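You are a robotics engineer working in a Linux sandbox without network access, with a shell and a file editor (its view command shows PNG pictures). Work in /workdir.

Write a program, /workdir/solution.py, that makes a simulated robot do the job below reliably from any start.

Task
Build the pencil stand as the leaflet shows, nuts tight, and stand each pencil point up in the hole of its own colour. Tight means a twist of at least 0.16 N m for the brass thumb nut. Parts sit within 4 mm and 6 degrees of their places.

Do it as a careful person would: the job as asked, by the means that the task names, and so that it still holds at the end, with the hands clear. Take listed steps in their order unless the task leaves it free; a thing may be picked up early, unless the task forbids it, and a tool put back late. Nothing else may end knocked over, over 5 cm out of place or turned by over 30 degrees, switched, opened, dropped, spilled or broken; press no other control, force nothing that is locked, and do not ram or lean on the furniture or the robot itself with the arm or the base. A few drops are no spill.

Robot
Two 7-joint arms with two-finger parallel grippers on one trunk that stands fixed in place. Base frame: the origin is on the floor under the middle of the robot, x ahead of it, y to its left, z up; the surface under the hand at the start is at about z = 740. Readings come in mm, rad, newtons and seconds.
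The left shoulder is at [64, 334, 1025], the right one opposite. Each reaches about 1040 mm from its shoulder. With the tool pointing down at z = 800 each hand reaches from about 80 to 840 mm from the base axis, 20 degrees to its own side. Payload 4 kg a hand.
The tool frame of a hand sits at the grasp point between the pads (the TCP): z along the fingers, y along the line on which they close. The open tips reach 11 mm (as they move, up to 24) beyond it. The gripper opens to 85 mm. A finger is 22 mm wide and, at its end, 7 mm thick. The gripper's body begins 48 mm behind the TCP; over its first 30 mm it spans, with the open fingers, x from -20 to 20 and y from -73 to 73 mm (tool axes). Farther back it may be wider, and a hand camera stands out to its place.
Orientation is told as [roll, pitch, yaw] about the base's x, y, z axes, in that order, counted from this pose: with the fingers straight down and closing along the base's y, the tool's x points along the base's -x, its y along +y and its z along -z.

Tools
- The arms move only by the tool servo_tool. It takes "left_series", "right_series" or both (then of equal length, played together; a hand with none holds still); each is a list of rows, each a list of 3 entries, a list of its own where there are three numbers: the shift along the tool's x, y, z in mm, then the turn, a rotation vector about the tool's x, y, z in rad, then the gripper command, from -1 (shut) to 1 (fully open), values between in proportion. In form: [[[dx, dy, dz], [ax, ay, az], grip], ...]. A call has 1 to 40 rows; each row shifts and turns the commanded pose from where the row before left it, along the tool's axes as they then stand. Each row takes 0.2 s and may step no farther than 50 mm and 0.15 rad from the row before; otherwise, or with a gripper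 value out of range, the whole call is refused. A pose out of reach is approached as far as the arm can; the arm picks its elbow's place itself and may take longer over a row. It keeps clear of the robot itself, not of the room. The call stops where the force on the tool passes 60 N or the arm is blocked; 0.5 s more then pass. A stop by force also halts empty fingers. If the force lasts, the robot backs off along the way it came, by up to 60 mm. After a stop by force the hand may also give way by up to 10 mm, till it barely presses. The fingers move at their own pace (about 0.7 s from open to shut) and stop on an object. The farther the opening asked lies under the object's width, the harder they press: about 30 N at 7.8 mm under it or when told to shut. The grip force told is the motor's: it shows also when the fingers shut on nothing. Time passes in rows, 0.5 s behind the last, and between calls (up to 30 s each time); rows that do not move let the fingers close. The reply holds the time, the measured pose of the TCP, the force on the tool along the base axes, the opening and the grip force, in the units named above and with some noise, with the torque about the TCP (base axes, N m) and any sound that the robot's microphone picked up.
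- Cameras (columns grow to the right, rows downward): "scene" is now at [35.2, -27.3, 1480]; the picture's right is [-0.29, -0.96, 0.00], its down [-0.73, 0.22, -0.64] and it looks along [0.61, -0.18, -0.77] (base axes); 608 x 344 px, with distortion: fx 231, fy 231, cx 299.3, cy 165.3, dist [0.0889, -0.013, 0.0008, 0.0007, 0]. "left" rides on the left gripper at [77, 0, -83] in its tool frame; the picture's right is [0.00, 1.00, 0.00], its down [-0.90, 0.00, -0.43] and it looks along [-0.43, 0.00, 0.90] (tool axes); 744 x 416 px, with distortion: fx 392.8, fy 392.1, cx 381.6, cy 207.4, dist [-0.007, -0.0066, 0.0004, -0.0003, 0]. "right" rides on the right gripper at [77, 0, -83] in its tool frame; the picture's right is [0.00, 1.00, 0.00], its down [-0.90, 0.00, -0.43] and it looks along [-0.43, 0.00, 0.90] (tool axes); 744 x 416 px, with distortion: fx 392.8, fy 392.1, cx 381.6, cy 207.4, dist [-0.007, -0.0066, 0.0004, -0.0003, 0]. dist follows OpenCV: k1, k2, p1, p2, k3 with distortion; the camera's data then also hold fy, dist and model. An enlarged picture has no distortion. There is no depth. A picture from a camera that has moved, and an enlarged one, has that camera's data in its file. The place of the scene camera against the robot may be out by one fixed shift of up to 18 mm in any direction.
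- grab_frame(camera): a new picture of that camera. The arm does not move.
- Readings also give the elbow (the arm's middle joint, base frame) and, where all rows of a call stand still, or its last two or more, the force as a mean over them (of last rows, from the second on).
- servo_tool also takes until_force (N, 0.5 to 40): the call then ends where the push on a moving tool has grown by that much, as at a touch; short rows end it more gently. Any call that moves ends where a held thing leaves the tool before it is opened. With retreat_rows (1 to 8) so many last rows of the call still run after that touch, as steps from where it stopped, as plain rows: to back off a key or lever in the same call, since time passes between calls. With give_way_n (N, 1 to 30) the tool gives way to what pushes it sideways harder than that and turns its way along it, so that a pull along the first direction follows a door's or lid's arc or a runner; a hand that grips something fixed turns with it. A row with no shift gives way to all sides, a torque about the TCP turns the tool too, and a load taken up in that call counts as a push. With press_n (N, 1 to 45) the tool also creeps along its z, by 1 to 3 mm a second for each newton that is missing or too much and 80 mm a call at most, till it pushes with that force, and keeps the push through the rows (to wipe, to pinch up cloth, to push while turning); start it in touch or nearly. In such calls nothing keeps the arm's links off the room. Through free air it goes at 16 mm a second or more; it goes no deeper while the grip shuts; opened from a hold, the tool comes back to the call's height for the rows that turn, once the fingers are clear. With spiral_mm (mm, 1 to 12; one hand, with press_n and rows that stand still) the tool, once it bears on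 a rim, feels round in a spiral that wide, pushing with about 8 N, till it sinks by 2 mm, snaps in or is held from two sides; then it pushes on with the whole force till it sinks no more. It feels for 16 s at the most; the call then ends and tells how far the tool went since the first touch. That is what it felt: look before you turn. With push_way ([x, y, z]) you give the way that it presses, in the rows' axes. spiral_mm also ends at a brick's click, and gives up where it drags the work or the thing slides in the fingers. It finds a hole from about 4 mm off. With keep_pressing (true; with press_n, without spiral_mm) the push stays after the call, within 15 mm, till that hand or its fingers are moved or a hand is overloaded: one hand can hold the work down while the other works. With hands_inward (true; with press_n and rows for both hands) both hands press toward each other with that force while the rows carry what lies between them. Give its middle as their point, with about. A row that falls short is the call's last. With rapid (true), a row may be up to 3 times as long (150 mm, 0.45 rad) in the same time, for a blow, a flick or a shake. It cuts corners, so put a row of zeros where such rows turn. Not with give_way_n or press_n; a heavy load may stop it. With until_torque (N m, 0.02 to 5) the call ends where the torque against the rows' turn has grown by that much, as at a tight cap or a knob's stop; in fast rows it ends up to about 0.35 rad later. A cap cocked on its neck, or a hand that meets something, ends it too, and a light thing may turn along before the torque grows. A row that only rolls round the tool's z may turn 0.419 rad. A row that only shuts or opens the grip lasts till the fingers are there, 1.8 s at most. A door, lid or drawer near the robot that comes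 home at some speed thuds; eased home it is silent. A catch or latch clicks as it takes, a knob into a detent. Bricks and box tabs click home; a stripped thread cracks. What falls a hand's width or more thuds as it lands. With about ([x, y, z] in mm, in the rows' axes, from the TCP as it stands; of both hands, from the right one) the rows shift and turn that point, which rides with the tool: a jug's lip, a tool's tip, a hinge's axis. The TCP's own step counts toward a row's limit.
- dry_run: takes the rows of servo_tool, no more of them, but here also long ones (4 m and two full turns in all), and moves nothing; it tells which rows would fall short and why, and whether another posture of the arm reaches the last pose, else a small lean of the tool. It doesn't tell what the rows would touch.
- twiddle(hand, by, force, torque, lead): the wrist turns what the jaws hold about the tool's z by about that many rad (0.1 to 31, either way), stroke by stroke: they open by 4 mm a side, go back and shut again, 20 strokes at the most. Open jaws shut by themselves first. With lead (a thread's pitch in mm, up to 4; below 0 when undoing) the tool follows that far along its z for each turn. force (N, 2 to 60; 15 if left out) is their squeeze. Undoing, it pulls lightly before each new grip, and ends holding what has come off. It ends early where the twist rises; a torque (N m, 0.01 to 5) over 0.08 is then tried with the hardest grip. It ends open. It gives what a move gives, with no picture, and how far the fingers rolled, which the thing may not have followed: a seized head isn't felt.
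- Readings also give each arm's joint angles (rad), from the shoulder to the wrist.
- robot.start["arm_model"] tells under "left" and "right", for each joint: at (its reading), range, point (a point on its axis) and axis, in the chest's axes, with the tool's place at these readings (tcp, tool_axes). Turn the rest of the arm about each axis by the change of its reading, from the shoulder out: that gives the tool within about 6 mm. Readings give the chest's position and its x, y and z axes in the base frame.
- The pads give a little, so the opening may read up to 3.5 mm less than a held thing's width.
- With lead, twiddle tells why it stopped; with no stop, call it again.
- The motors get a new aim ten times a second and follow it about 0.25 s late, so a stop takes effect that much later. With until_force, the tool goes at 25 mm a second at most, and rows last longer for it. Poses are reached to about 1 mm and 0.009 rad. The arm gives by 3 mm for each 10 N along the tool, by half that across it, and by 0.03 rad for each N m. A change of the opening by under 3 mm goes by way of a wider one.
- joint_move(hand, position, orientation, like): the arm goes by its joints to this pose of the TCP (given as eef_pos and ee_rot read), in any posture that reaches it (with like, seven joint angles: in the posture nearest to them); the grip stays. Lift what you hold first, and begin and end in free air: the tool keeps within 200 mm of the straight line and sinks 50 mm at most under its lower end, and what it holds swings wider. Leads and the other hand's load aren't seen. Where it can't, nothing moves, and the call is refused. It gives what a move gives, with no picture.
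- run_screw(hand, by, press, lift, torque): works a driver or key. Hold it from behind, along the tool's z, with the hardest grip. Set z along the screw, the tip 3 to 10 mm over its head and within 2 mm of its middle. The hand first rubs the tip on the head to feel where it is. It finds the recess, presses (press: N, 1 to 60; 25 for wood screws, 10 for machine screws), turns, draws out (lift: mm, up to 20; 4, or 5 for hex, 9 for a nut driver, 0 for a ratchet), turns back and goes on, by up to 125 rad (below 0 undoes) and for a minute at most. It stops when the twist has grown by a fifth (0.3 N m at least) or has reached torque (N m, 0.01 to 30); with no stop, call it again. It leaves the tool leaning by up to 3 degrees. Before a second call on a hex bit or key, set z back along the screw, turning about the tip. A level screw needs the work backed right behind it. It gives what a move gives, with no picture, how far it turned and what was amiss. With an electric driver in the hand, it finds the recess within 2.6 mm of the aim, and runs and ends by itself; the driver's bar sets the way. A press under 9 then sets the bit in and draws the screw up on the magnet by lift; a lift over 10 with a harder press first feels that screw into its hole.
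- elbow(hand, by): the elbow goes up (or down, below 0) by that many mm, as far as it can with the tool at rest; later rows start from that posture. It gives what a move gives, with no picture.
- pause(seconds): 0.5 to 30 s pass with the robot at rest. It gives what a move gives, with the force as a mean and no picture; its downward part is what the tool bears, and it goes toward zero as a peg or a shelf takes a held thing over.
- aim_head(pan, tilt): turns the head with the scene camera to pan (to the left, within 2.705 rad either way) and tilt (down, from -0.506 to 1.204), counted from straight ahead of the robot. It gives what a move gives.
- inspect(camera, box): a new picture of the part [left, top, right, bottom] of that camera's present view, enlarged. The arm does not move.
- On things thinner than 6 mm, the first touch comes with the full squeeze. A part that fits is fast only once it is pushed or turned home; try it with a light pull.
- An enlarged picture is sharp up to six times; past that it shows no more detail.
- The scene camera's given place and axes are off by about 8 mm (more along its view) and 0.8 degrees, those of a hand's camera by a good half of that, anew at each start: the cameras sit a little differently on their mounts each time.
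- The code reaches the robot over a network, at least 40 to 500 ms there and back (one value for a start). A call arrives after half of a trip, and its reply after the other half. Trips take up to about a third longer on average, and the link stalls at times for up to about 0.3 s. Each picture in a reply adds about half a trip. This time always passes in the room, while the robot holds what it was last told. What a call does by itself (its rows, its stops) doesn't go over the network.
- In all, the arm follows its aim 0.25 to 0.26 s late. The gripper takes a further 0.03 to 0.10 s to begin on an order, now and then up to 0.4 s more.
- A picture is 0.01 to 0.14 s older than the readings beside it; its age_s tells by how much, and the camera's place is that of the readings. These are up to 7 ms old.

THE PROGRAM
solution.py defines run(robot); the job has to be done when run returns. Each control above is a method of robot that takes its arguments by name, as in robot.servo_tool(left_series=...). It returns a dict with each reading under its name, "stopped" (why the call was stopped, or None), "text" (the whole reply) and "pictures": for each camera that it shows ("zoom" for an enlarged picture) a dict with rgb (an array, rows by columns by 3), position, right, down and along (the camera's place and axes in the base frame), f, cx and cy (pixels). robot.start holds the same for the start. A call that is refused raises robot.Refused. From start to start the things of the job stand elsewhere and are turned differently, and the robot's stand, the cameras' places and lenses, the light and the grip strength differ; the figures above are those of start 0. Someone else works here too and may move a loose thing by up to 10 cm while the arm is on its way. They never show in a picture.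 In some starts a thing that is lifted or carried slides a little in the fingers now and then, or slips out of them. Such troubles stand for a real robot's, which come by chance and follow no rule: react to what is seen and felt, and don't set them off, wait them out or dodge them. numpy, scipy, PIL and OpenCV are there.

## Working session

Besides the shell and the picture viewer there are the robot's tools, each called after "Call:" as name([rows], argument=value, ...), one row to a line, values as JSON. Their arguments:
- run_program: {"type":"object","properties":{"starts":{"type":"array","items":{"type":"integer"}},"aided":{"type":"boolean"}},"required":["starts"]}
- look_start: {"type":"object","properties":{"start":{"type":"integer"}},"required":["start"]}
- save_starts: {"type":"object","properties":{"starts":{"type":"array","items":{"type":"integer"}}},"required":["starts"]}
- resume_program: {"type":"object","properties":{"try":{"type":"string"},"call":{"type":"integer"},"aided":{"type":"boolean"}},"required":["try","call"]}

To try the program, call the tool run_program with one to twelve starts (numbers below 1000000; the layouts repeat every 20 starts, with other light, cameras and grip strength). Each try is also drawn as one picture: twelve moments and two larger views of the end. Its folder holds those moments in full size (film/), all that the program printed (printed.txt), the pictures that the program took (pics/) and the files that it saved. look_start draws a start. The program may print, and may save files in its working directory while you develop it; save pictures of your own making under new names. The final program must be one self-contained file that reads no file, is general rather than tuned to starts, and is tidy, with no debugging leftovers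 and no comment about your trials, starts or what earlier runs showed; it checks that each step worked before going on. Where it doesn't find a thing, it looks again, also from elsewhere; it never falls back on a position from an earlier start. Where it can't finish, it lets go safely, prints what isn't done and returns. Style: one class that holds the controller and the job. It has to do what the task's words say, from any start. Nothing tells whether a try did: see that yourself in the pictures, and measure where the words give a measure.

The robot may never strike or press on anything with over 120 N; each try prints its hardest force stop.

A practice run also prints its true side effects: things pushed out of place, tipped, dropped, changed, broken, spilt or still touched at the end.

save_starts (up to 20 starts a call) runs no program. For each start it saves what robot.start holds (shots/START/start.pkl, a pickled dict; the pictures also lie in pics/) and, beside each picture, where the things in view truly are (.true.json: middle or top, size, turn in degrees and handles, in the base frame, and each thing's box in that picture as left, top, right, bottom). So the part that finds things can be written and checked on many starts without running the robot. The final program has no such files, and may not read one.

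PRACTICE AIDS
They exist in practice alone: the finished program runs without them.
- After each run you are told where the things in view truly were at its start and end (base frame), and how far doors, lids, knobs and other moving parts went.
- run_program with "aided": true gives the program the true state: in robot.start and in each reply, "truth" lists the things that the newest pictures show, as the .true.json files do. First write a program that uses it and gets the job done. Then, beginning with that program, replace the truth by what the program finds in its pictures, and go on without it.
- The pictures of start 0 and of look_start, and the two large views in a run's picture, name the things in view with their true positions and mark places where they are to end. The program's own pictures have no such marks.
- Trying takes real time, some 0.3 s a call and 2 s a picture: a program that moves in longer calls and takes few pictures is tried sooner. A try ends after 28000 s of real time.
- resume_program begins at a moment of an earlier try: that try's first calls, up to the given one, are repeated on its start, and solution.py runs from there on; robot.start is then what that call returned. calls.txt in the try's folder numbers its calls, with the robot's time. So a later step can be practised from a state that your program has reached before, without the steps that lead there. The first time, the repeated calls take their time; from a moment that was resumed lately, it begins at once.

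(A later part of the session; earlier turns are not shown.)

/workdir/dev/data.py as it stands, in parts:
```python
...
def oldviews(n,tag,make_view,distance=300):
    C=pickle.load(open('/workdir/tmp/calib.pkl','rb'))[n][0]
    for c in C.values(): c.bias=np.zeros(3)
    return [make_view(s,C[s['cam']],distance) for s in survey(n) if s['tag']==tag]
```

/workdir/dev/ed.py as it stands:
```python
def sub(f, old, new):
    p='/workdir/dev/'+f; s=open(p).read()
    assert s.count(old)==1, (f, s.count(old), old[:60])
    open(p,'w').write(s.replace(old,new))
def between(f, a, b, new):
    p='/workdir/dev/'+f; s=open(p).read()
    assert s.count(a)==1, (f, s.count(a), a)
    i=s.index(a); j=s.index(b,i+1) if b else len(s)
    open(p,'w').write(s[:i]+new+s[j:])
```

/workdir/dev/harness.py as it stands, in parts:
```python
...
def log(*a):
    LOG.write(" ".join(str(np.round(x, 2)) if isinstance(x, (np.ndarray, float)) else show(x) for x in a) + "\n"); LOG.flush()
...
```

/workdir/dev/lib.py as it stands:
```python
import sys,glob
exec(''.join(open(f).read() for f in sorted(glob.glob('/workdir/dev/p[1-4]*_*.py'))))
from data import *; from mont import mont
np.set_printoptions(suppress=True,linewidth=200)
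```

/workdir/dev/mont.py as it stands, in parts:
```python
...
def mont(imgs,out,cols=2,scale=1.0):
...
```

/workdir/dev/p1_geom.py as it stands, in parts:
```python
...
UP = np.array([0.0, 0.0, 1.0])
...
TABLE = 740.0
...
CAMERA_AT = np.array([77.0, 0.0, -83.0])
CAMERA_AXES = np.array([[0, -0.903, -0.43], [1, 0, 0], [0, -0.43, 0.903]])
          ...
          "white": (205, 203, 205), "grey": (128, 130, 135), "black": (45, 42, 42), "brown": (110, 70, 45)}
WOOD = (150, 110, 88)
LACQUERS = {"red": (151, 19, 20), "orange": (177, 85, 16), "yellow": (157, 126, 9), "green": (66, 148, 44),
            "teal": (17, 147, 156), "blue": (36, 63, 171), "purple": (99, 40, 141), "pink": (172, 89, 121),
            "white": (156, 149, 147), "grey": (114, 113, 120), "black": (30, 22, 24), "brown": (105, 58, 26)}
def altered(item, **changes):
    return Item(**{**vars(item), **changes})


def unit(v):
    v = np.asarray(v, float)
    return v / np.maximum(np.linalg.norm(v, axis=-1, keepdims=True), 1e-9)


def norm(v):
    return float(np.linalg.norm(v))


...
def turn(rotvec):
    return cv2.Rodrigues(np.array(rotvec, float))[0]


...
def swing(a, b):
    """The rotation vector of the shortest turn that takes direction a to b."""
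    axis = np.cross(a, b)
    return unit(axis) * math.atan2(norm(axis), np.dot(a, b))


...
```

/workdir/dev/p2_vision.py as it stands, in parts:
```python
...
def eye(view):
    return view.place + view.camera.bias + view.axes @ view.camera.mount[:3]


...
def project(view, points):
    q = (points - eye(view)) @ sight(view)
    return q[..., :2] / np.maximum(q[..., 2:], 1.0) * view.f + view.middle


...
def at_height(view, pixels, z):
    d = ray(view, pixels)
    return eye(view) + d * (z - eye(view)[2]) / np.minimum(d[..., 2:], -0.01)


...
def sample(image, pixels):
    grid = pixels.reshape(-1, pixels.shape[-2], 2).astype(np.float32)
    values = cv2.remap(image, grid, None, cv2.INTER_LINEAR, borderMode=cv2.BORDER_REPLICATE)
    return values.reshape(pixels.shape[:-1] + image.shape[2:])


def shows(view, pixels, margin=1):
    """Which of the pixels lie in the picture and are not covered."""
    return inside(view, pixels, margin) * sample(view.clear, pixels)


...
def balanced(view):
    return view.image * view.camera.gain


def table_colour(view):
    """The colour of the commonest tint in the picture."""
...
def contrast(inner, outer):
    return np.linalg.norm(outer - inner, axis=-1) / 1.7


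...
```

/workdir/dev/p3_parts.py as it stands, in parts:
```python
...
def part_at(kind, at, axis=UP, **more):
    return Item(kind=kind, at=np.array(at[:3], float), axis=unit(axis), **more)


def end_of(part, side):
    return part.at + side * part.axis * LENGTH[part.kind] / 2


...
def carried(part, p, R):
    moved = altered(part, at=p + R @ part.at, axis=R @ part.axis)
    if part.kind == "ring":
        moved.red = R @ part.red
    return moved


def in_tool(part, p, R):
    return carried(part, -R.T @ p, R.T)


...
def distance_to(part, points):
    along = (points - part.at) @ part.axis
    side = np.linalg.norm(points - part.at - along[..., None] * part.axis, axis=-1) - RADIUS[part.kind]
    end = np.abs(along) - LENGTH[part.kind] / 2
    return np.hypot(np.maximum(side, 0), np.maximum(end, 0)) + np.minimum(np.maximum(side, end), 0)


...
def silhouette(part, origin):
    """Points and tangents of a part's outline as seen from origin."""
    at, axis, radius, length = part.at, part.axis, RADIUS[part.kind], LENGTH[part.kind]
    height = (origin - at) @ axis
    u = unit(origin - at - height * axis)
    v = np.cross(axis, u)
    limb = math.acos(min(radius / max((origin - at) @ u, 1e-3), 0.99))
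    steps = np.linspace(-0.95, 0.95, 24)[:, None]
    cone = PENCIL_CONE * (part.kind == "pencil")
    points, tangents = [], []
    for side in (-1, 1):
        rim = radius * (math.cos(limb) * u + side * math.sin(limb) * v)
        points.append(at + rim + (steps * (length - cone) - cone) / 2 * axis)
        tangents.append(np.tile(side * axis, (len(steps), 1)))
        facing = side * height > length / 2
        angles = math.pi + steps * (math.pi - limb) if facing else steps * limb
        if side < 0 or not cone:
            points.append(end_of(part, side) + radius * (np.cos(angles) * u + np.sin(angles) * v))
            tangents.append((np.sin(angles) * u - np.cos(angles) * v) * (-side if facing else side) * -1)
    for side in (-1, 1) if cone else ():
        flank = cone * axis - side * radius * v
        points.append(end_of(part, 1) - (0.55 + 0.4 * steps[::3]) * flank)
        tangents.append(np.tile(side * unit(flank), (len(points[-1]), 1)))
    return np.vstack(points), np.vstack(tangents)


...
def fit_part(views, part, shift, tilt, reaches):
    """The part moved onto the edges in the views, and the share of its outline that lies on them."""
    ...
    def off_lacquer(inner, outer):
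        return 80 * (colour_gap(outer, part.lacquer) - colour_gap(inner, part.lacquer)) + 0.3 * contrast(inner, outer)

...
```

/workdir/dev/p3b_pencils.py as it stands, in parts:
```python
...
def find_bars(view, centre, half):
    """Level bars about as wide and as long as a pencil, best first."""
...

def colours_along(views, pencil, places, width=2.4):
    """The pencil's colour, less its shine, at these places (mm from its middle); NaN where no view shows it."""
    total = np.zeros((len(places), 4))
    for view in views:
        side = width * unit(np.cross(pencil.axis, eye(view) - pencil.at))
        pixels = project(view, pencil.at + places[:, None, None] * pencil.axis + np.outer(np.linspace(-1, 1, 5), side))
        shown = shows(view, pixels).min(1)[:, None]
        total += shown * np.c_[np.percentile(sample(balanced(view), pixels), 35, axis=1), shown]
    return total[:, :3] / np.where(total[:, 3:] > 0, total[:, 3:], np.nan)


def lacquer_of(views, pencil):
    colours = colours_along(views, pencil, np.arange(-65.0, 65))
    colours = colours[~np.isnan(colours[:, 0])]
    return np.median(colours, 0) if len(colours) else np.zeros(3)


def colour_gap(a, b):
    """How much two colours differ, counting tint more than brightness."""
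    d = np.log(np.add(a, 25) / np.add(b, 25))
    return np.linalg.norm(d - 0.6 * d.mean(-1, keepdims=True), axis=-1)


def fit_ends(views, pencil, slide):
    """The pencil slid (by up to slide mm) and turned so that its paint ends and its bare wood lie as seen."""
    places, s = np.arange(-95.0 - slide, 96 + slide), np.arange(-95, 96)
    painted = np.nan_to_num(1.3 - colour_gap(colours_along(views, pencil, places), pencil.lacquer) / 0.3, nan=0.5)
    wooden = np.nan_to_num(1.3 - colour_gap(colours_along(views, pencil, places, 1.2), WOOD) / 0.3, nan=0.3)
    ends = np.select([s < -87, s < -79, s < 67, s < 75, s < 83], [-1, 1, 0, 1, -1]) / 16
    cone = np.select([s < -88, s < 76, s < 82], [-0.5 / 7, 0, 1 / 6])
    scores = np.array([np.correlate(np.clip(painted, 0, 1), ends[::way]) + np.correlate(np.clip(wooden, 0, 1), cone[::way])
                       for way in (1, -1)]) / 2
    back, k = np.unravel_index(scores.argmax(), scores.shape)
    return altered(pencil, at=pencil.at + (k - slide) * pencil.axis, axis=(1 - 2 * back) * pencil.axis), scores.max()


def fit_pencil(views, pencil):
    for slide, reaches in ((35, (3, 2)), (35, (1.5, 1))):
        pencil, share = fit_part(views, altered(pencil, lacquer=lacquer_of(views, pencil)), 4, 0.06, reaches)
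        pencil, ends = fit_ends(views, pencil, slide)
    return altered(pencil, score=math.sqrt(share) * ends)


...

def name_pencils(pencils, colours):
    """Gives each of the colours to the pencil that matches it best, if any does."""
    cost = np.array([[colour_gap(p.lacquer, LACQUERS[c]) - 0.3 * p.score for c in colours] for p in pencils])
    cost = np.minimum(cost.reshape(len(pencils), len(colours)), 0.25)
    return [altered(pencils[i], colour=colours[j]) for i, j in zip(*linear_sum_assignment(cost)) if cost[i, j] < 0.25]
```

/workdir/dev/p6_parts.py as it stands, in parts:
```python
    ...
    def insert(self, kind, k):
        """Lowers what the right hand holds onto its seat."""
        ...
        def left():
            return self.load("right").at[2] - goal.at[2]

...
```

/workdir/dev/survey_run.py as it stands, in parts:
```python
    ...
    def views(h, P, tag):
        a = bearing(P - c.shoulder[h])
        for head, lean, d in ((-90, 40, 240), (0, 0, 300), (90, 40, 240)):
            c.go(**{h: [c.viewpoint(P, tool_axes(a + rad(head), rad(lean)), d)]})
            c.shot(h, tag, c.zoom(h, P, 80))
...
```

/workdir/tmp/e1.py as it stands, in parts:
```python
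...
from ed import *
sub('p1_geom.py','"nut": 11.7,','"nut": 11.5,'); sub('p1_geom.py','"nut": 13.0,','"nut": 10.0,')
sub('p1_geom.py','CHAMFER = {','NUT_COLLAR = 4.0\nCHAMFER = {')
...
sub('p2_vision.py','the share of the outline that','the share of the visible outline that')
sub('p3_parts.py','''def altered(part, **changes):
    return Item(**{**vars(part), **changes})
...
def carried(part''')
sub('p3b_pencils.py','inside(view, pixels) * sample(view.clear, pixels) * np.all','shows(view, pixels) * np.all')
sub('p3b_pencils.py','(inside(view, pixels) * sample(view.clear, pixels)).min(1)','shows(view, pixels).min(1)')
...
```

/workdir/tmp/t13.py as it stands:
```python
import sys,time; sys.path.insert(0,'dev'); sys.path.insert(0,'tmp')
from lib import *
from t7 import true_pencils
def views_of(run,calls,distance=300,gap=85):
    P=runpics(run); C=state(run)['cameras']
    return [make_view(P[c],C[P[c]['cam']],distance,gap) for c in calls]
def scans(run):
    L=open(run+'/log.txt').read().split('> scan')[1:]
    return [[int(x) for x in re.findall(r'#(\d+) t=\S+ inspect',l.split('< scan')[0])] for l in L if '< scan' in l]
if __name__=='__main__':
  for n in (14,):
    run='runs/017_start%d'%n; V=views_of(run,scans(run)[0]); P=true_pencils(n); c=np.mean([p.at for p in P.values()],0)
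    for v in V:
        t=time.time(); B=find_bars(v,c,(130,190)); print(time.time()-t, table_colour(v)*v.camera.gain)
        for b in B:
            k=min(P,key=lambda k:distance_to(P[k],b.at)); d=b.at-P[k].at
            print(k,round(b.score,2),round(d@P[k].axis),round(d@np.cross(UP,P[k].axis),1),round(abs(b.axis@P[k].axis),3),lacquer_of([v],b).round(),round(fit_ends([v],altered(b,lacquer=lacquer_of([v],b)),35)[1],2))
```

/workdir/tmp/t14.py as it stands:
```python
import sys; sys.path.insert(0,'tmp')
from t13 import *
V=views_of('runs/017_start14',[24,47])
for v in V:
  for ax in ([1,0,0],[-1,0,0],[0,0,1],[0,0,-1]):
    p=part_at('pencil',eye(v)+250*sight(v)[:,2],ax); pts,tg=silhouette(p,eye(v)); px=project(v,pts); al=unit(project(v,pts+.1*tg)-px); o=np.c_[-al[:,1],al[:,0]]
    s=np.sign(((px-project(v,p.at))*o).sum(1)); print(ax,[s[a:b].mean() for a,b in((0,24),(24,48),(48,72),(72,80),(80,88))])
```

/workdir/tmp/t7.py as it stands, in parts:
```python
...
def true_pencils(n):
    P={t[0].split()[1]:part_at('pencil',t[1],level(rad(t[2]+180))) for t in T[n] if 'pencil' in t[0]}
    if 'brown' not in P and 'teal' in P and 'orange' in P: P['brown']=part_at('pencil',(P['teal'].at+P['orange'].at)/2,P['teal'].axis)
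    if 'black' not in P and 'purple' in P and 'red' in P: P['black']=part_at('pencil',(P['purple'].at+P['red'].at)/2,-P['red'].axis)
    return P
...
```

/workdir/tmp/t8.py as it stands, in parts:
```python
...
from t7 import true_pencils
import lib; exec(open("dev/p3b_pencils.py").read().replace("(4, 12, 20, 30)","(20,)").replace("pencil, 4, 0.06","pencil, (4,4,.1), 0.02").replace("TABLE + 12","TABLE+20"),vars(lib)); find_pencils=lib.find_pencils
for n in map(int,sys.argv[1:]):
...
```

```bash
cd /workdir; python3 - <<'E'
import sys; sys.path.insert(0,'dev')
from ed import *
sub('p3_parts.py','(np.sin(angles) * u - np.cos(angles) * v) * (-side if facing else side) * -1','(np.cos(angles) * v - np.sin(angles) * u) * (side if facing else -side)')
sub('p3_parts.py','''        return 80 * (colour_gap(outer, part.lacquer) - colour_gap(inner, part.lacquer)) + 0.3 * contrast(inner, outer)''',
'''        painted = (np.arange(len(inner)) < 72)[:, None]
        return contrast(inner, outer) * (1 - 0.7 * painted) + 80 * painted * (
            colour_gap(outer, part.lacquer) - colour_gap(inner, part.lacquer))''')
between('p3b_pencils.py','def fit_pencil','def name_pencils','''def raised_to_fit(views, bar):
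    """The bar, found in the first view, with its ends moved along that view's rays to where the others show it."""
    heights = TABLE + np.arange(4.0, 55, 2.0)
    butts, tips = [np.array([at_height(views[0], project(views[0], end_of(bar, side)), z) for z in heights]) for side in (-1, 1)]
    s = np.linspace(0.15, 0.85, 30)[:, None]
    lines = butts[:, None, None] * (1 - s) + tips[None, :, None] * s
    score = -0.003 * np.abs(heights[:, None] - heights) - 0.0005 * (heights[:, None] + heights)
    for view in views[1:]:
        side = unit(np.cross(bar.axis, eye(view) - bar.at))
        for offset, sign in ((-6.5, 1), (-2.3, -1), (2.3, -1), (6.5, 1)):
            colours = sample(balanced(view), project(view, lines + offset * side))
            score += sign * np.minimum(colour_gap(colours, bar.lacquer), 0.5).mean(-1)
    i, j = np.unravel_index(score.argmax(), score.shape)
    return altered(bar, at=(butts[i] + tips[j]) / 2, axis=unit(tips[j] - butts[i]))


def fit_pencil(views, pencil, shift, tilt, *slides):
    """The pencil moved onto its edges and ends, with a score for how well the views bear it out."""
    for slide in slides:
        pencil = fit_part(views, altered(pencil, lacquer=lacquer_of(views, pencil)), shift, tilt, (3, 1.5))[0]
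        pencil, ends = fit_ends(views, pencil, slide)
    pencil, share = fit_part(views, altered(pencil, lacquer=lacquer_of(views, pencil)), shift, tilt, (1.5, 1))
    return altered(pencil, score=share * ends)


def find_pencils(views, centre, half):
    """The lying pencils that the views show within half (mm) of centre, best first."""
    pencils = []
    for view in views:
        others = [other for other in views if other is not view]
        for bar in find_bars(view, np.r_[centre[:2], TABLE + 12], half):
            if any(norm(project(view, bar.at) - pixels) < 4 for p in pencils if p.score > 0.6
                   for pixels in project(view, p.at + np.outer(np.arange(-40, 40), p.axis))):
                continue
            bar = fit_pencil([view], bar, (4, 4, 0.01), 0.04, 35)
            bar.at, bar.axis = bar.at, unit(bar.axis * [1, 1, 0])
            pencils.append(fit_pencil(views, raised_to_fit([view] + others, bar), 4, 0.04, 20))
    found = []
    for pencil in sorted(pencils, key=lambda pencil: -pencil.score):
        if pencil.score > 0.2 and all(distance_to(other, pencil.at) > 2 or abs(other.axis @ pencil.axis) < 0.9 for other in found):
            found.append(pencil)
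    return found


''')
E
python3 tmp/t14.py | head -2; cat > tmp/t15.py <<'E'
import sys; sys.path.insert(0,'tmp')
from t13 import *
for n in map(int,sys.argv[1:]):
    run='runs/017_start%d'%n; V=views_of(run,scans(run)[0]); P=true_pencils(n); c=np.mean([p.at for p in P.values()],0)
    for v in V: v.image*=129/(table_colour(v)*v.camera.gain).mean()
    t=time.time(); F=find_pencils(V,c,(130,190)); print(n,time.time()-t)
    for b in F:
        k=min(P,key=lambda k:norm(P[k].at-b.at)); d=b.at-P[k].at
        print('%-7s'%k,'%.2f %.2f'%(b.score,fit_ends(V,b,3)[1]),np.round([d@P[k].axis,d@np.cross(UP,P[k].axis),d[2],math.degrees(norm(swing(b.axis,P[k].axis)))],1),b.lacquer.round(),round(float(colour_gap(b.lacquer,LACQUERS[k])),2))
E
python3 tmp/t15.py 14 0
```

```text
[1, 0, 0] [np.float64(1.0), np.float64(1.0), np.float64(1.0), np.float64(1.0), np.float64(1.0)]
[-1, 0, 0] [np.float64(1.0), np.float64(1.0), np.float64(1.0), np.float64(1.0), np.float64(1.0)]
14 5.585848808288574
white   0.87 0.95 [1.5 0.3 2.  0.2] [133. 125. 121.] 0.11
purple  0.87 0.94 [1.3 0.3 1.6 0.2] [ 80.  29. 118.] 0.12
green   0.80 0.86 [0.9 0.3 2.  0.3] [ 47. 128.  30.] 0.16
pink    0.80 0.93 [0.8 1.  2.1 0.3] [152.  75. 106.] 0.08
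blue    0.75 0.80 [ 0.9 -0.8  1.7  0.3] [ 22.  57. 159.] 0.17
grey    0.72 0.77 [0.6 0.8 2.3 0.3] [105. 103. 110.] 0.05
brown   0.70 0.91 [ 3.2 -0.2  1.7  0.6] [84. 45. 17.] 0.13
orange  0.61 0.76 [1.1 0.2 1.7 0.3] [149.  71.  14.] 0.11
teal    0.57 0.68 [ 1.5 -0.1  2.6  0.3] [  4. 138. 145.] 0.27
black   0.55 0.83 [-1.2 -0.   1.4  0.2] [19. 15. 18.] 0.13
yellow  0.53 0.64 [-0.8  0.1  1.6  0.4] [140. 110.  10.] 0.12
red     0.49 0.81 [1.7 0.3 1.3 0.3] [132.   9.  10.] 0.18
black   0.34 0.52 [47.1  4.4  3.3 89.8] [128.  40.  44.] 0.68
orange  0.23 0.65 [41.1 -7.1 -0.9 90.1] [129.  35.  32.] 0.68
0 5.493293046951294
white   0.81 0.96 [-0.6  0.4  2.6  0.3] [144. 131. 128.] 0.08
grey    0.80 0.93 [-0.5  0.6  2.5  0.2] [108. 105. 112.] 0.04
purple  0.76 0.94 [-1.3  1.4  1.7  0.5] [ 83.  30. 118.] 0.11
green   0.74 0.86 [-1.   1.2  2.1  0.1] [ 49. 127.  31.] 0.14
blue    0.71 0.79 [ 0.9 -1.   1.3  0.3] [ 22.  56. 162.] 0.19
orange  0.59 0.72 [-0.3  0.6  2.   0.3] [161.  79.  20.] 0.14
yellow  0.56 0.66 [0.3 0.  1.1 0.3] [148. 115.   8.] 0.05
black   0.49 0.83 [-0.6 -0.5  0.8  0.7] [19. 14. 17.] 0.14
teal    0.48 0.59 [-0.8 -0.   4.   0.4] [  7. 144. 151.] 0.23
pink    0.47 0.61 [-1.6  0.6  2.4  0.3] [161.  78. 110.] 0.06
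brown   0.47 0.90 [1.4 0.3 2.9 0.5] [95. 50. 21.] 0.07
red     0.46 0.76 [1.  0.5 1.6 0.3] [139.  11.  12.] 0.16
green   0.25 0.46 [40.4 -3.2  2.2 89.6] [135.  28.  32.] 1.26
red     0.22 0.54 [-48.1 -19.9   6.4  89.7] [131.  36.  40.] 0.4
```

```bash
cd /workdir; cat > tmp/t16.py <<'E'
import sys; sys.path.insert(0,'tmp')
from t13 import *
import lib
src=open('dev/p3b_pencils.py').read().replace("axis=(1 - 2 * back) * pencil.axis), scores.max()","axis=(1 - 2 * back) * pencil.axis, both=scores.max(1)), scores.max()")
exec(src,vars(lib))
res={c:[] for c in LACQUERS}; lac={c:[] for c in LACQUERS}
for n in range(20):
    P=true_pencils(n); V=oldviews(n,'tray',make_view)
    for v in V: v.image*=129/(table_colour(v)*v.camera.gain).mean()
    F=[]
    for c,p in P.items():
        p.lacquer=lacquer_of(V,p); q=lib.fit_part(V,p,(2,2,.1),.01,(2,1))[0]; q.lacquer=lacquer_of(V,q); q.score=.6; q.true=c; F.append(q); lac[c].append(q.lacquer)
        r=lib.fit_ends(V,q,20)[0]; res[c].append((r.both[0],r.both[0]-r.both[1],(r.at-p.at)@p.axis))
    N=name_pencils(F,list(P)); bad=[(p.true,p.colour) for p in N if p.true!=p.colour]
    if bad or len(N)<len(P): print(n,bad,len(N),len(P))
for c,a in res.items(): a=np.array(a); L=np.array(lac[c]); print(c,len(a),a.min(0).round(2),np.median(a,0).round(2),a.max(0).round(2),np.median(L,0).round(),colour_gap(L,np.median(L,0)).max().round(2))
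E
python3 tmp/t16.py
```

```text
red 20 [  0.48  -0.18 -15.33] [0.67 0.12 0.52] [0.73 0.2  1.82] [145.  15.  16.] 0.22
orange 20 [ 0.68  0.08 -2.2 ] [0.75 0.2  0.63] [0.82 0.46 3.48] [173.  86.  19.] 0.23
yellow 20 [ 0.54  0.17 -2.33] [0.75 0.31 0.28] [0.82 0.49 2.54] [154. 123.  15.] 0.23
green 20 [ 0.66  0.03 -0.64] [0.75 0.18 0.5 ] [0.79 0.26 3.4 ] [ 60. 147.  42.] 0.07
teal 20 [  0.53  -0.02 -16.24] [0.6  0.26 1.31] [ 0.78  0.41 19.41] [ 16. 149. 157.] 0.19
blue 20 [ 0.74  0.24 -0.6 ] [0.81 0.36 0.14] [0.84 0.47 1.47] [ 29.  60. 164.] 0.11
purple 20 [  0.59  -0.06 -13.92] [0.78 0.23 0.35] [0.81 0.29 1.51] [ 94.  37. 133.] 0.06
pink 20 [ 0.54  0.24 -2.62] [ 0.72  0.48 -0.69] [0.87 0.66 2.44] [165.  85. 116.] 0.05
white 20 [ 0.79  0.42 -2.56] [0.83 0.49 0.37] [0.86 0.56 2.25] [159. 150. 149.] 0.04
grey 20 [ 0.64  0.36 -1.93] [ 0.82  0.47 -0.23] [0.86 0.59 1.91] [112. 107. 114.] 0.04
black 20 [ 0.72  0.2  -3.16] [ 0.79  0.27 -2.12] [ 0.82  0.36 -1.18] [27. 20. 23.] 0.11
brown 20 [ 0.67  0.26 -1.62] [0.8 0.4 1.8] [0.86 0.47 4.09] [100.  55.  25.] 0.07
```

```bash
cd /workdir; cat > tmp/t17.py <<'E'
import sys; sys.path.insert(0,'tmp')
from t13 import *
def strips(V,p):
    out=[]
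    for v in V:
        s=unit(np.cross(p.axis,eye(v)-p.at))
        for a,b in((-100,-70),(65,100)):
            g=p.at+np.arange(a,b,.25)[None,:,None]*p.axis+np.arange(-6,6,.25)[:,None,None]*s
            out.append(np.uint8(np.clip(sample(balanced(v),project(v,g)),0,255)))
    return np.hstack(out)
rows=[]
for n,new in((0,1),(15,1),(5,0),(9,0)):
    P=true_pencils(n); run='runs/017_start%d'%n
    V=views_of(run,scans(run)[0]) if new else oldviews(n,'tray',make_view)
    for v in V: v.image*=129/(table_colour(v)*v.camera.gain).mean()
    R=[]
    for c in LACQUERS:
        p=P[c]; p.lacquer=lacquer_of(V,p); q=fit_part(V,p,(2,2,2 if new else .1),.01,(2,1))[0]; R.append(strips(V,q))
    rows.append(np.vstack(R))
mont(rows,'tmp/m.png',2,1.0)
E
python3 tmp/t17.py
```

```text
(no output)
```

View /workdir/tmp/m.png

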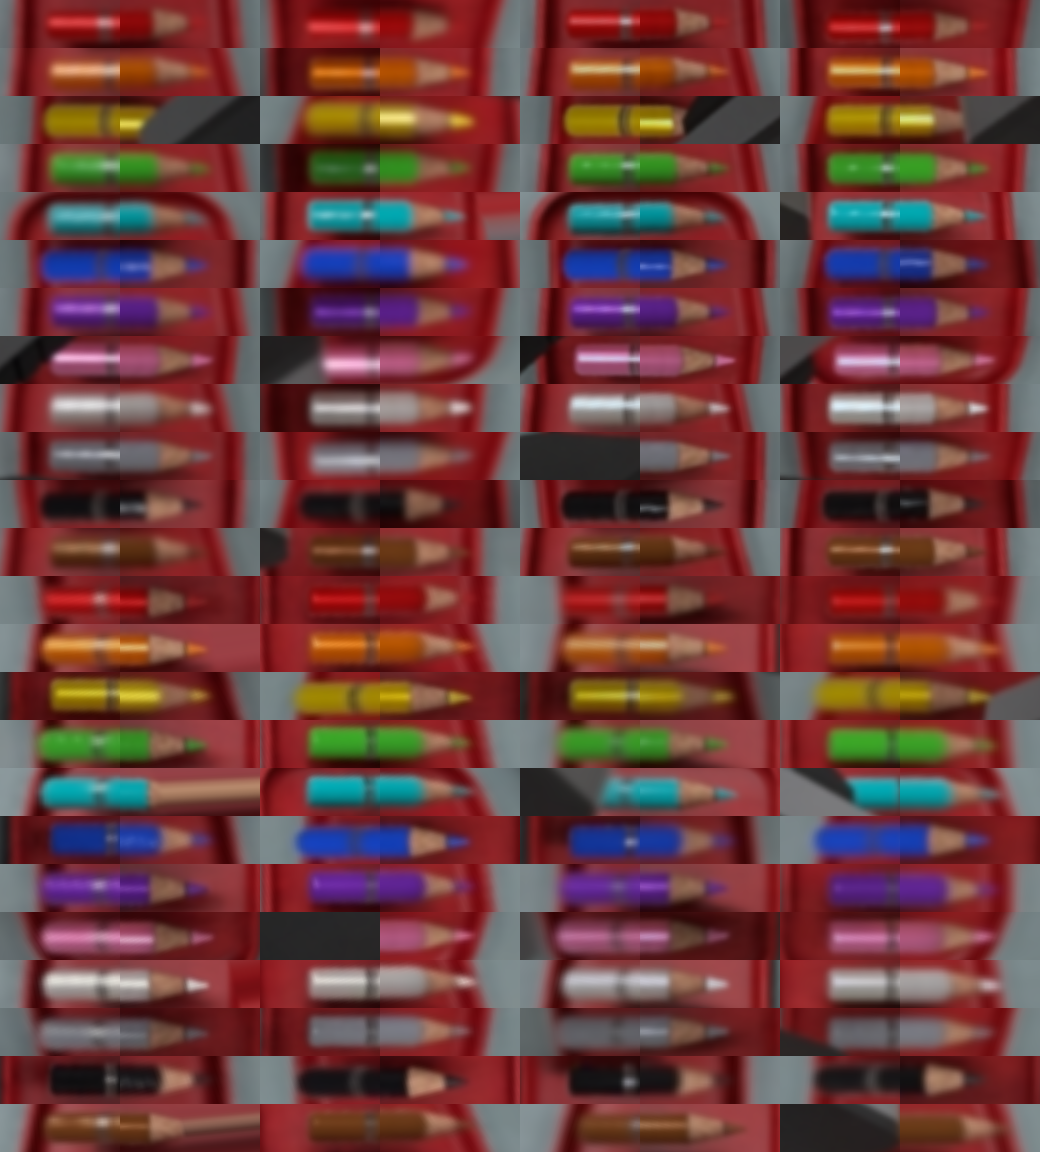

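```bash
cd /workdir; python3 - <<'E'
import sys; sys.path.insert(0,'dev')
from ed import *
between('p3b_pencils.py','def colours_along','def raised_to_fit','''def colours_along(view, pencil, places, width=2.4):
    """The pencil's colour, less its shine, at these places (mm from its middle), and whether the view shows them."""
    side = width * unit(np.cross(pencil.axis, eye(view) - pencil.at))
    pixels = project(view, pencil.at + places[:, None, None] * pencil.axis + np.outer(np.linspace(-1, 1, 5), side))
    return np.percentile(sample(balanced(view), pixels), 35, axis=1), shows(view, pixels).all(1)


def lacquer_of(views, pencil):
    colours = np.vstack([colours[shown] for colours, shown in (colours_along(v, pencil, np.arange(-65.0, 65)) for v in views)])
    return np.median(colours, 0) if len(colours) else np.zeros(3)


def colour_gap(a, b, brightness=0.4):
    """How much two colours differ, counting their brightness only in part."""
    d = np.log(np.add(a, 25) / np.add(b, 25))
    return np.linalg.norm(d - (1 - brightness) * d.mean(-1, keepdims=True), axis=-1)


def fit_ends(views, pencil, slide):
    """The pencil slid (by up to slide mm) and turned so that its paint ends and its bare wood lie as seen."""
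    places, s = np.arange(-95.0 - slide, 96 + slide), np.arange(-95, 96)

    def likeness(colour, width, brightness, tolerance):
        seen = [colours_along(view, pencil, places, width) for view in views]
        total = sum(shown * np.clip(1.5 - colour_gap(colours, colour, brightness) / tolerance, 0, 1) for colours, shown in seen)
        return (total + 0.04) / (sum(shown for _, shown in seen) + 0.1)

    painted, wooden = likeness(pencil.lacquer, 2.2, 0.3, 0.27), likeness(WOOD, 1.4, 0.15, 0.19)
    ends = np.select([s < -87, s < -80, s < 68, s < 75, s < 82], [-1, 1, 0, 1, -1]) / 15
    cone = np.select([s < -88, s < 76, s < 81], [-0.5 / 7, 0, 1 / 5]) - 0.1 * (np.abs(s - 87) < 3)
    scores = np.array([np.correlate(painted, ends[::way]) + np.correlate(wooden, cone[::way]) for way in (1, -1)]) / 2
    back, k = np.unravel_index(scores.argmax(), scores.shape)
    return altered(pencil, at=pencil.at + (k - slide) * pencil.axis, axis=(1 - 2 * back) * pencil.axis), scores.max()


''')
sub('p3b_pencils.py','''            bar.at, bar.axis = bar.at, unit(bar.axis * [1, 1, 0])
''','')
sub('p1_geom.py','WOOD = (150, 110, 88)','WOOD = (160, 115, 90)')
E
python3 tmp/t16.py; python3 tmp/t15.py 12 15
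```

```text
red 20 [ 0.47  0.3  -0.05] [0.65 0.48 0.67] [0.71 0.56 2.08] [144.  17.  18.] 0.29
orange 20 [ 0.44  0.23 -1.44] [0.54 0.42 1.07] [0.7  0.53 3.49] [173.  85.  23.] 0.25
yellow 20 [ 0.67  0.47 -1.22] [0.72 0.57 0.52] [0.78 0.61 2.52] [153. 121.  14.] 0.11
green 20 [ 0.61  0.46 -0.64] [0.73 0.57 1.48] [0.75 0.62 3.4 ] [ 59. 148.  43.] 0.1
teal 20 [ 0.31  0.19 -5.81] [0.44 0.35 0.95] [0.62 0.45 4.34] [ 17. 148. 156.] 0.21
blue 20 [ 0.63  0.53 -1.09] [0.73 0.57 0.66] [0.77 0.59 2.  ] [ 29.  62. 162.] 0.18
purple 20 [ 0.6   0.43 -0.77] [0.74 0.58 0.63] [0.77 0.61 2.07] [ 93.  37. 134.] 0.09
pink 20 [ 0.44  0.18 -1.12] [ 0.63  0.49 -0.01] [0.74 0.65 2.16] [166.  85. 115.] 0.04
white 20 [ 0.53  0.36 -0.58] [0.58 0.43 2.32] [0.69 0.58 4.24] [156. 146. 143.] 0.03
grey 20 [ 0.57  0.56 -0.3 ] [0.68 0.61 0.95] [0.73 0.66 2.9 ] [115. 111. 117.] 0.04
black 20 [ 0.76  0.62 -3.1 ] [ 0.8   0.67 -1.97] [ 0.82  0.69 -0.6 ] [26. 19. 22.] 0.13
brown 20 [ 0.52  0.08 -1.65] [0.63 0.28 2.28] [0.72 0.47 6.83] [100.  57.  26.] 0.12
12 5.388853073120117
purple  0.77 0.89 [-0.2  0.8  0.9  0.4] [ 80.  30. 117.] 0.11
green   0.75 0.81 [-0.6  0.9  1.7  0.5] [ 52. 132.  34.] 0.11
blue    0.74 0.79 [ 0.2 -0.9  0.4  0.5] [ 27.  55. 154.] 0.1
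white   0.72 0.77 [-0.1  0.9  1.8  0.5] [141. 131. 128.] 0.08
brown   0.68 0.86 [1.9 0.7 1.8 0.7] [96. 53. 22.] 0.05
pink    0.67 0.82 [-0.3  1.1  1.2  0.4] [159.  80. 111.] 0.05
yellow  0.61 0.72 [ 0.3 -0.8 -0.1  0.6] [141. 114.   9.] 0.09
orange  0.58 0.69 [-0.5  0.8  2.   0.8] [158.  76.  15.] 0.08
black   0.53 0.84 [-1.  -0.6  0.   0.8] [21. 16. 19.] 0.1
grey    0.49 0.55 [-1.3  0.9  0.9  0.5] [105. 103. 110.] 0.05
red     0.45 0.82 [-0.8  0.8  0.5  0.4] [135.  12.  13.] 0.12
teal    0.39 0.56 [0.1 0.6 3.5 0.7] [  7. 137. 144.] 0.2
orange  0.26 0.40 [39.7 -6.8 -1.7 90.2] [139.  36.  36.] 0.71
green   0.20 0.47 [-48.2  -7.8   8.   90.2] [116.  46.  44.] 0.96
15 5.470079660415649
purple  0.81 0.88 [0.2 0.9 1.7 0.2] [ 81.  31. 119.] 0.1
blue    0.78 0.81 [ 1.2 -0.8  1.8  0.2] [ 23.  56. 152.] 0.15
green   0.77 0.83 [-0.2  0.7  1.9  0.2] [ 55. 133.  36.] 0.09
white   0.75 0.81 [-0.5 -0.1  1.8  0.3] [143. 135. 132.] 0.06
grey    0.68 0.68 [-0.   0.5  2.2  0.2] [104. 103. 110.] 0.05
brown   0.61 0.85 [ 2.4 -0.   1.6  0.4] [99. 53. 22.] 0.05
orange  0.59 0.72 [-0.2  0.   1.7  0.5] [163.  78.  12.] 0.06
black   0.54 0.84 [-0.9 -0.2  1.2  0.1] [21. 17. 18.] 0.11
teal    0.53 0.62 [0.3 0.3 2.7 0.2] [  7. 144. 151.] 0.21
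pink    0.47 0.50 [-1.3  0.6  2.9  0.3] [163.  81. 110.] 0.05
red     0.46 0.83 [ 1.  -0.   1.4  0.8] [134.  10.  11.] 0.16
yellow  0.21 0.23 [ 1.  -1.   2.1  0.3] [145. 116.  10.] 0.08
```

```bash
cd /workdir; sed -i 's/d = np.log(np.add(a, 25) \/ np.add(b, 25))/d = np.log(np.add(a, 35) \/ np.add(b, 35))/; s/likeness(pencil.lacquer, 2.2, 0.3, 0.27), likeness(WOOD, 1.4, 0.15, 0.19)/likeness(pencil.lacquer, 2.2, 0.3, 0.26), likeness(WOOD, 1.4, 0.15, 0.17)/' dev/p3b_pencils.py; python3 tmp/t16.py | cut -c1-70; cat > tmp/t18.py <<'E'
import sys; sys.path.insert(0,'tmp')
from t13 import *
rng=np.random.default_rng(0)
for s in (0,12,14,15):
    run='runs/017_start%d'%s; txt=open(run+'/log.txt').read()
    for m in re.finditer(r"HANDED <(\w+)pencil \[(.*?)\] \[(.*?)\] \S+\n> release \[left.*?#(\d+) t=\S+ inspect",txt,re.S):
        if len(m[0])>1500: continue
        v=views_of(run,[int(m[4])],200,7.5)[0]; R=v.axes@CAMERA_AXES.T; p=v.place-R@CAMERA_AT
        held=part_at('pencil',np.array(m[2].split(),float)*[1,0,1],np.array(m[3].split(),float)*[1,0,1],lacquer=np.array(LACQUERS[m[1]],float))
        v.clear[:]=1
        out=[]
        for d,w in (([0,0,0],0),([2,0,5],.03),([-2,0,-5],-.03)):
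            h=altered(held,at=held.at+d,axis=turn([0,w,0])@held.axis); q=carried(h,p,R); q.lacquer=lacquer_of([v],altered(q,at=q.at-20*q.axis))
            f,share=fit_part([v],q,(1.5,1.5,3),.02,(5,3,1.5,.8)); f=in_tool(f,p,R); out.append('%s %s %.2f'%((end_of(f,-1)-end_of(held,-1)).round(1),(end_of(f,1)-end_of(held,1)).round(1),share))
        print(s,m[1],end_of(held,-1).round(1),*out,sep=' | ')
E
python3 tmp/t18.py
```

```text
red 20 [ 0.48  0.32 -0.03] [0.64 0.48 0.75] [0.7  0.55 2.05] [144.  17
orange 20 [ 0.46  0.25 -1.39] [0.58 0.46 1.1 ] [0.74 0.58 3.4 ] [172. 
yellow 20 [ 0.69  0.49 -1.24] [0.75 0.57 0.52] [0.79 0.61 2.59] [154. 
green 20 [ 0.6   0.46 -0.61] [0.72 0.57 1.5 ] [0.75 0.62 3.36] [ 59. 1
teal 20 [ 0.35  0.22 -5.84] [0.49 0.38 0.97] [0.65 0.47 3.47] [ 17. 14
blue 20 [ 0.66  0.52 -1.08] [0.73 0.56 0.5 ] [0.77 0.58 2.07] [ 29.  6
purple 20 [ 0.59  0.43 -0.74] [0.73 0.57 0.63] [0.76 0.6  2.09] [ 93. 
pink 20 [ 0.43  0.17 -1.14] [ 0.61  0.49 -0.01] [0.72 0.65 2.18] [166.
white 20 [ 0.53  0.37 -0.56] [0.58 0.44 2.35] [0.69 0.58 4.27] [156. 1
grey 20 [ 0.56  0.56 -0.27] [0.67 0.61 0.98] [0.72 0.65 2.93] [115. 11
black 20 [ 0.77  0.63 -3.09] [ 0.8   0.67 -2.06] [ 0.82  0.68 -0.6 ] [
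brown 20 [ 0.52  0.05 -2.65] [0.6  0.24 2.04] [0.68 0.45 6.81] [101.  
```

```bash
cd /workdir; grep -A8 -m2 "HANDED" runs/017_start0/log.txt | cut -c1-100 | tail -9; python3 - <<'E'
s=open('tmp/t18.py').read()
s=s.replace('''r"HANDED <(\\w+)pencil \\[(.*?)\\] \\[(.*?)\\] \\S+\\n> release \\[left.*?#(\\d+) t=\\S+ inspect"''','''r"HANDED <(\\w+)pencil \\[([^]]*)\\] \\[([^]]*)\\] \\S+\\n> release \\[left.*?#(\\d+) t=\\S+ inspect"''').replace('1500','2500')
open('tmp/t18.py','w').write(s)
E
python3 tmp/t18.py
```

```text
HANDED <redpencil [-1.  -0.1 71.5] [ 0.001 -0.003 -1.   ] 0>
> release [left, 95, 30.00] 
  #46 t=118.2 servo_tool {'left_series': 1} left p=[403.4, -442.7, 849.6] F=[0.0, 0.0, 0.1] T=[0.03,
      miss [-0.85 -0.08  0.7 ] [ 0.18 -0.63  1.58]
  #47 t=119.7 servo_tool {'left_series': 3} left p=[380.9, -349.1, 850.2] F=[-0.4, -0.2, 0.4] T=[0.0
      miss [1.6  1.79 1.03] [0.98 0.01 2.11]
< release <redpencil [ 406.9 -456.   872.9] [-0.004  0.008  1.   ] 0>
  #48 t=0.0 inspect {'camera': 'right', 'box': [117, 104, 646, 400]} {'1.40 times; it has an f, cx a
  #49 t=0.0 inspect {'camera': 'left', 'box': [81, 5, 691, 346]} {'1.21 times; it has an f, cx and c
0 | red | [ -1.1   0.  159. ] | [-2.1 -0.2  5. ] [-5.6  0.3  5. ] 0.91 | [-2.1 -0.1  5. ] [-5.5  0.3  5. ] 0.91 | [-2.1 -0.2  4.9] [-5.5  0.3  4.9] 0.91
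0 | yellow | [  1.9   0.  158.2] | [-1.6 -0.1  4.2] [-4.9  0.3  4.2] 0.89 | [-1.7 -0.2  4.6] [-5.4  0.3  4.6] 0.89 | [-0.5  0.   0.5] [-3.8 -0.4  0.5] 0.77
12 | red | [  0.6   0.  159.8] | [-1.3  0.1  3.7] [-3.9  0.6  3.7] 0.92 | [-1.4  0.1  3.9] [-4.1  0.6  3.9] 0.92 | [-1.1  0.2  2.9] [-3.9  0.5  2.9] 0.88
12 | yellow | [  1.3  -0.  158.4] | [-1.6 -0.6  3.1] [-4.4  0.8  3.1] 0.88 | [-1.7 -0.6  3.5] [-4.8  0.8  3.5] 0.88 | [-0.8 -0.4  0.1] [-3.3  0.3  0.1] 0.80
12 | grey | [  1.1  -0.  160.4] | [-0.8  0.   2.6] [-3.   0.6  2.5] 0.76 | [ 8.4 -0.6  4.5] [-6.1  0.7  5.1] 0.60 | [-8.5  0.5 -3. ] [ 2.   0.3 -2.7] 0.69
14 | red | [  0.7   0.  160.2] | [-2.4 -0.4  1.1] [-3.5  0.   1.1] 0.90 | [ 1.6 -0.5  2.9] [-6.   0.1  3.1] 0.61 | [-2.3 -0.4  0.7] [-3.1  0.   0.7] 0.91
14 | yellow | [  0.    0.  159.3] | [-1.7  0.1  3.4] [-3.2 -0.1  3.3] 0.93 | [3.5 0.1 5.7] [-6.4 -0.1  5.9] 0.74 | [-1.7  0.1  3.1] [-2.9 -0.1  3. ] 0.93
14 | grey | [ -0.   -0.  160.5] | [-1.8 -0.4  1.3] [-3.3  0.1  1.3] 0.82 | [ 7.3 -0.6  3.7] [-7.1  0.1  4.3] 0.64 | [-1.8 -0.4  1.1] [-3.   0.1  1.1] 0.82
15 | red | [ -1.7   0.  160.9] | [-0.9  0.4  1.2] [-2.1 -0.7  1.2] 0.94 | [-1.   0.4  1.5] [-2.5 -0.7  1.5] 0.93 | [-0.8  0.5  0.8] [-1.8 -0.7  0.8] 0.95
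15 | yellow | [ -0.4   0.  158.1] | [-0.7  0.4  1.7] [-2.4 -0.7  1.6] 0.93 | [-0.8  0.4  1.8] [-2.5 -0.7  1.8] 0.93 | [-4.7  0.3 -1.5] [ 1.4 -0.7 -1.4] 0.89
```

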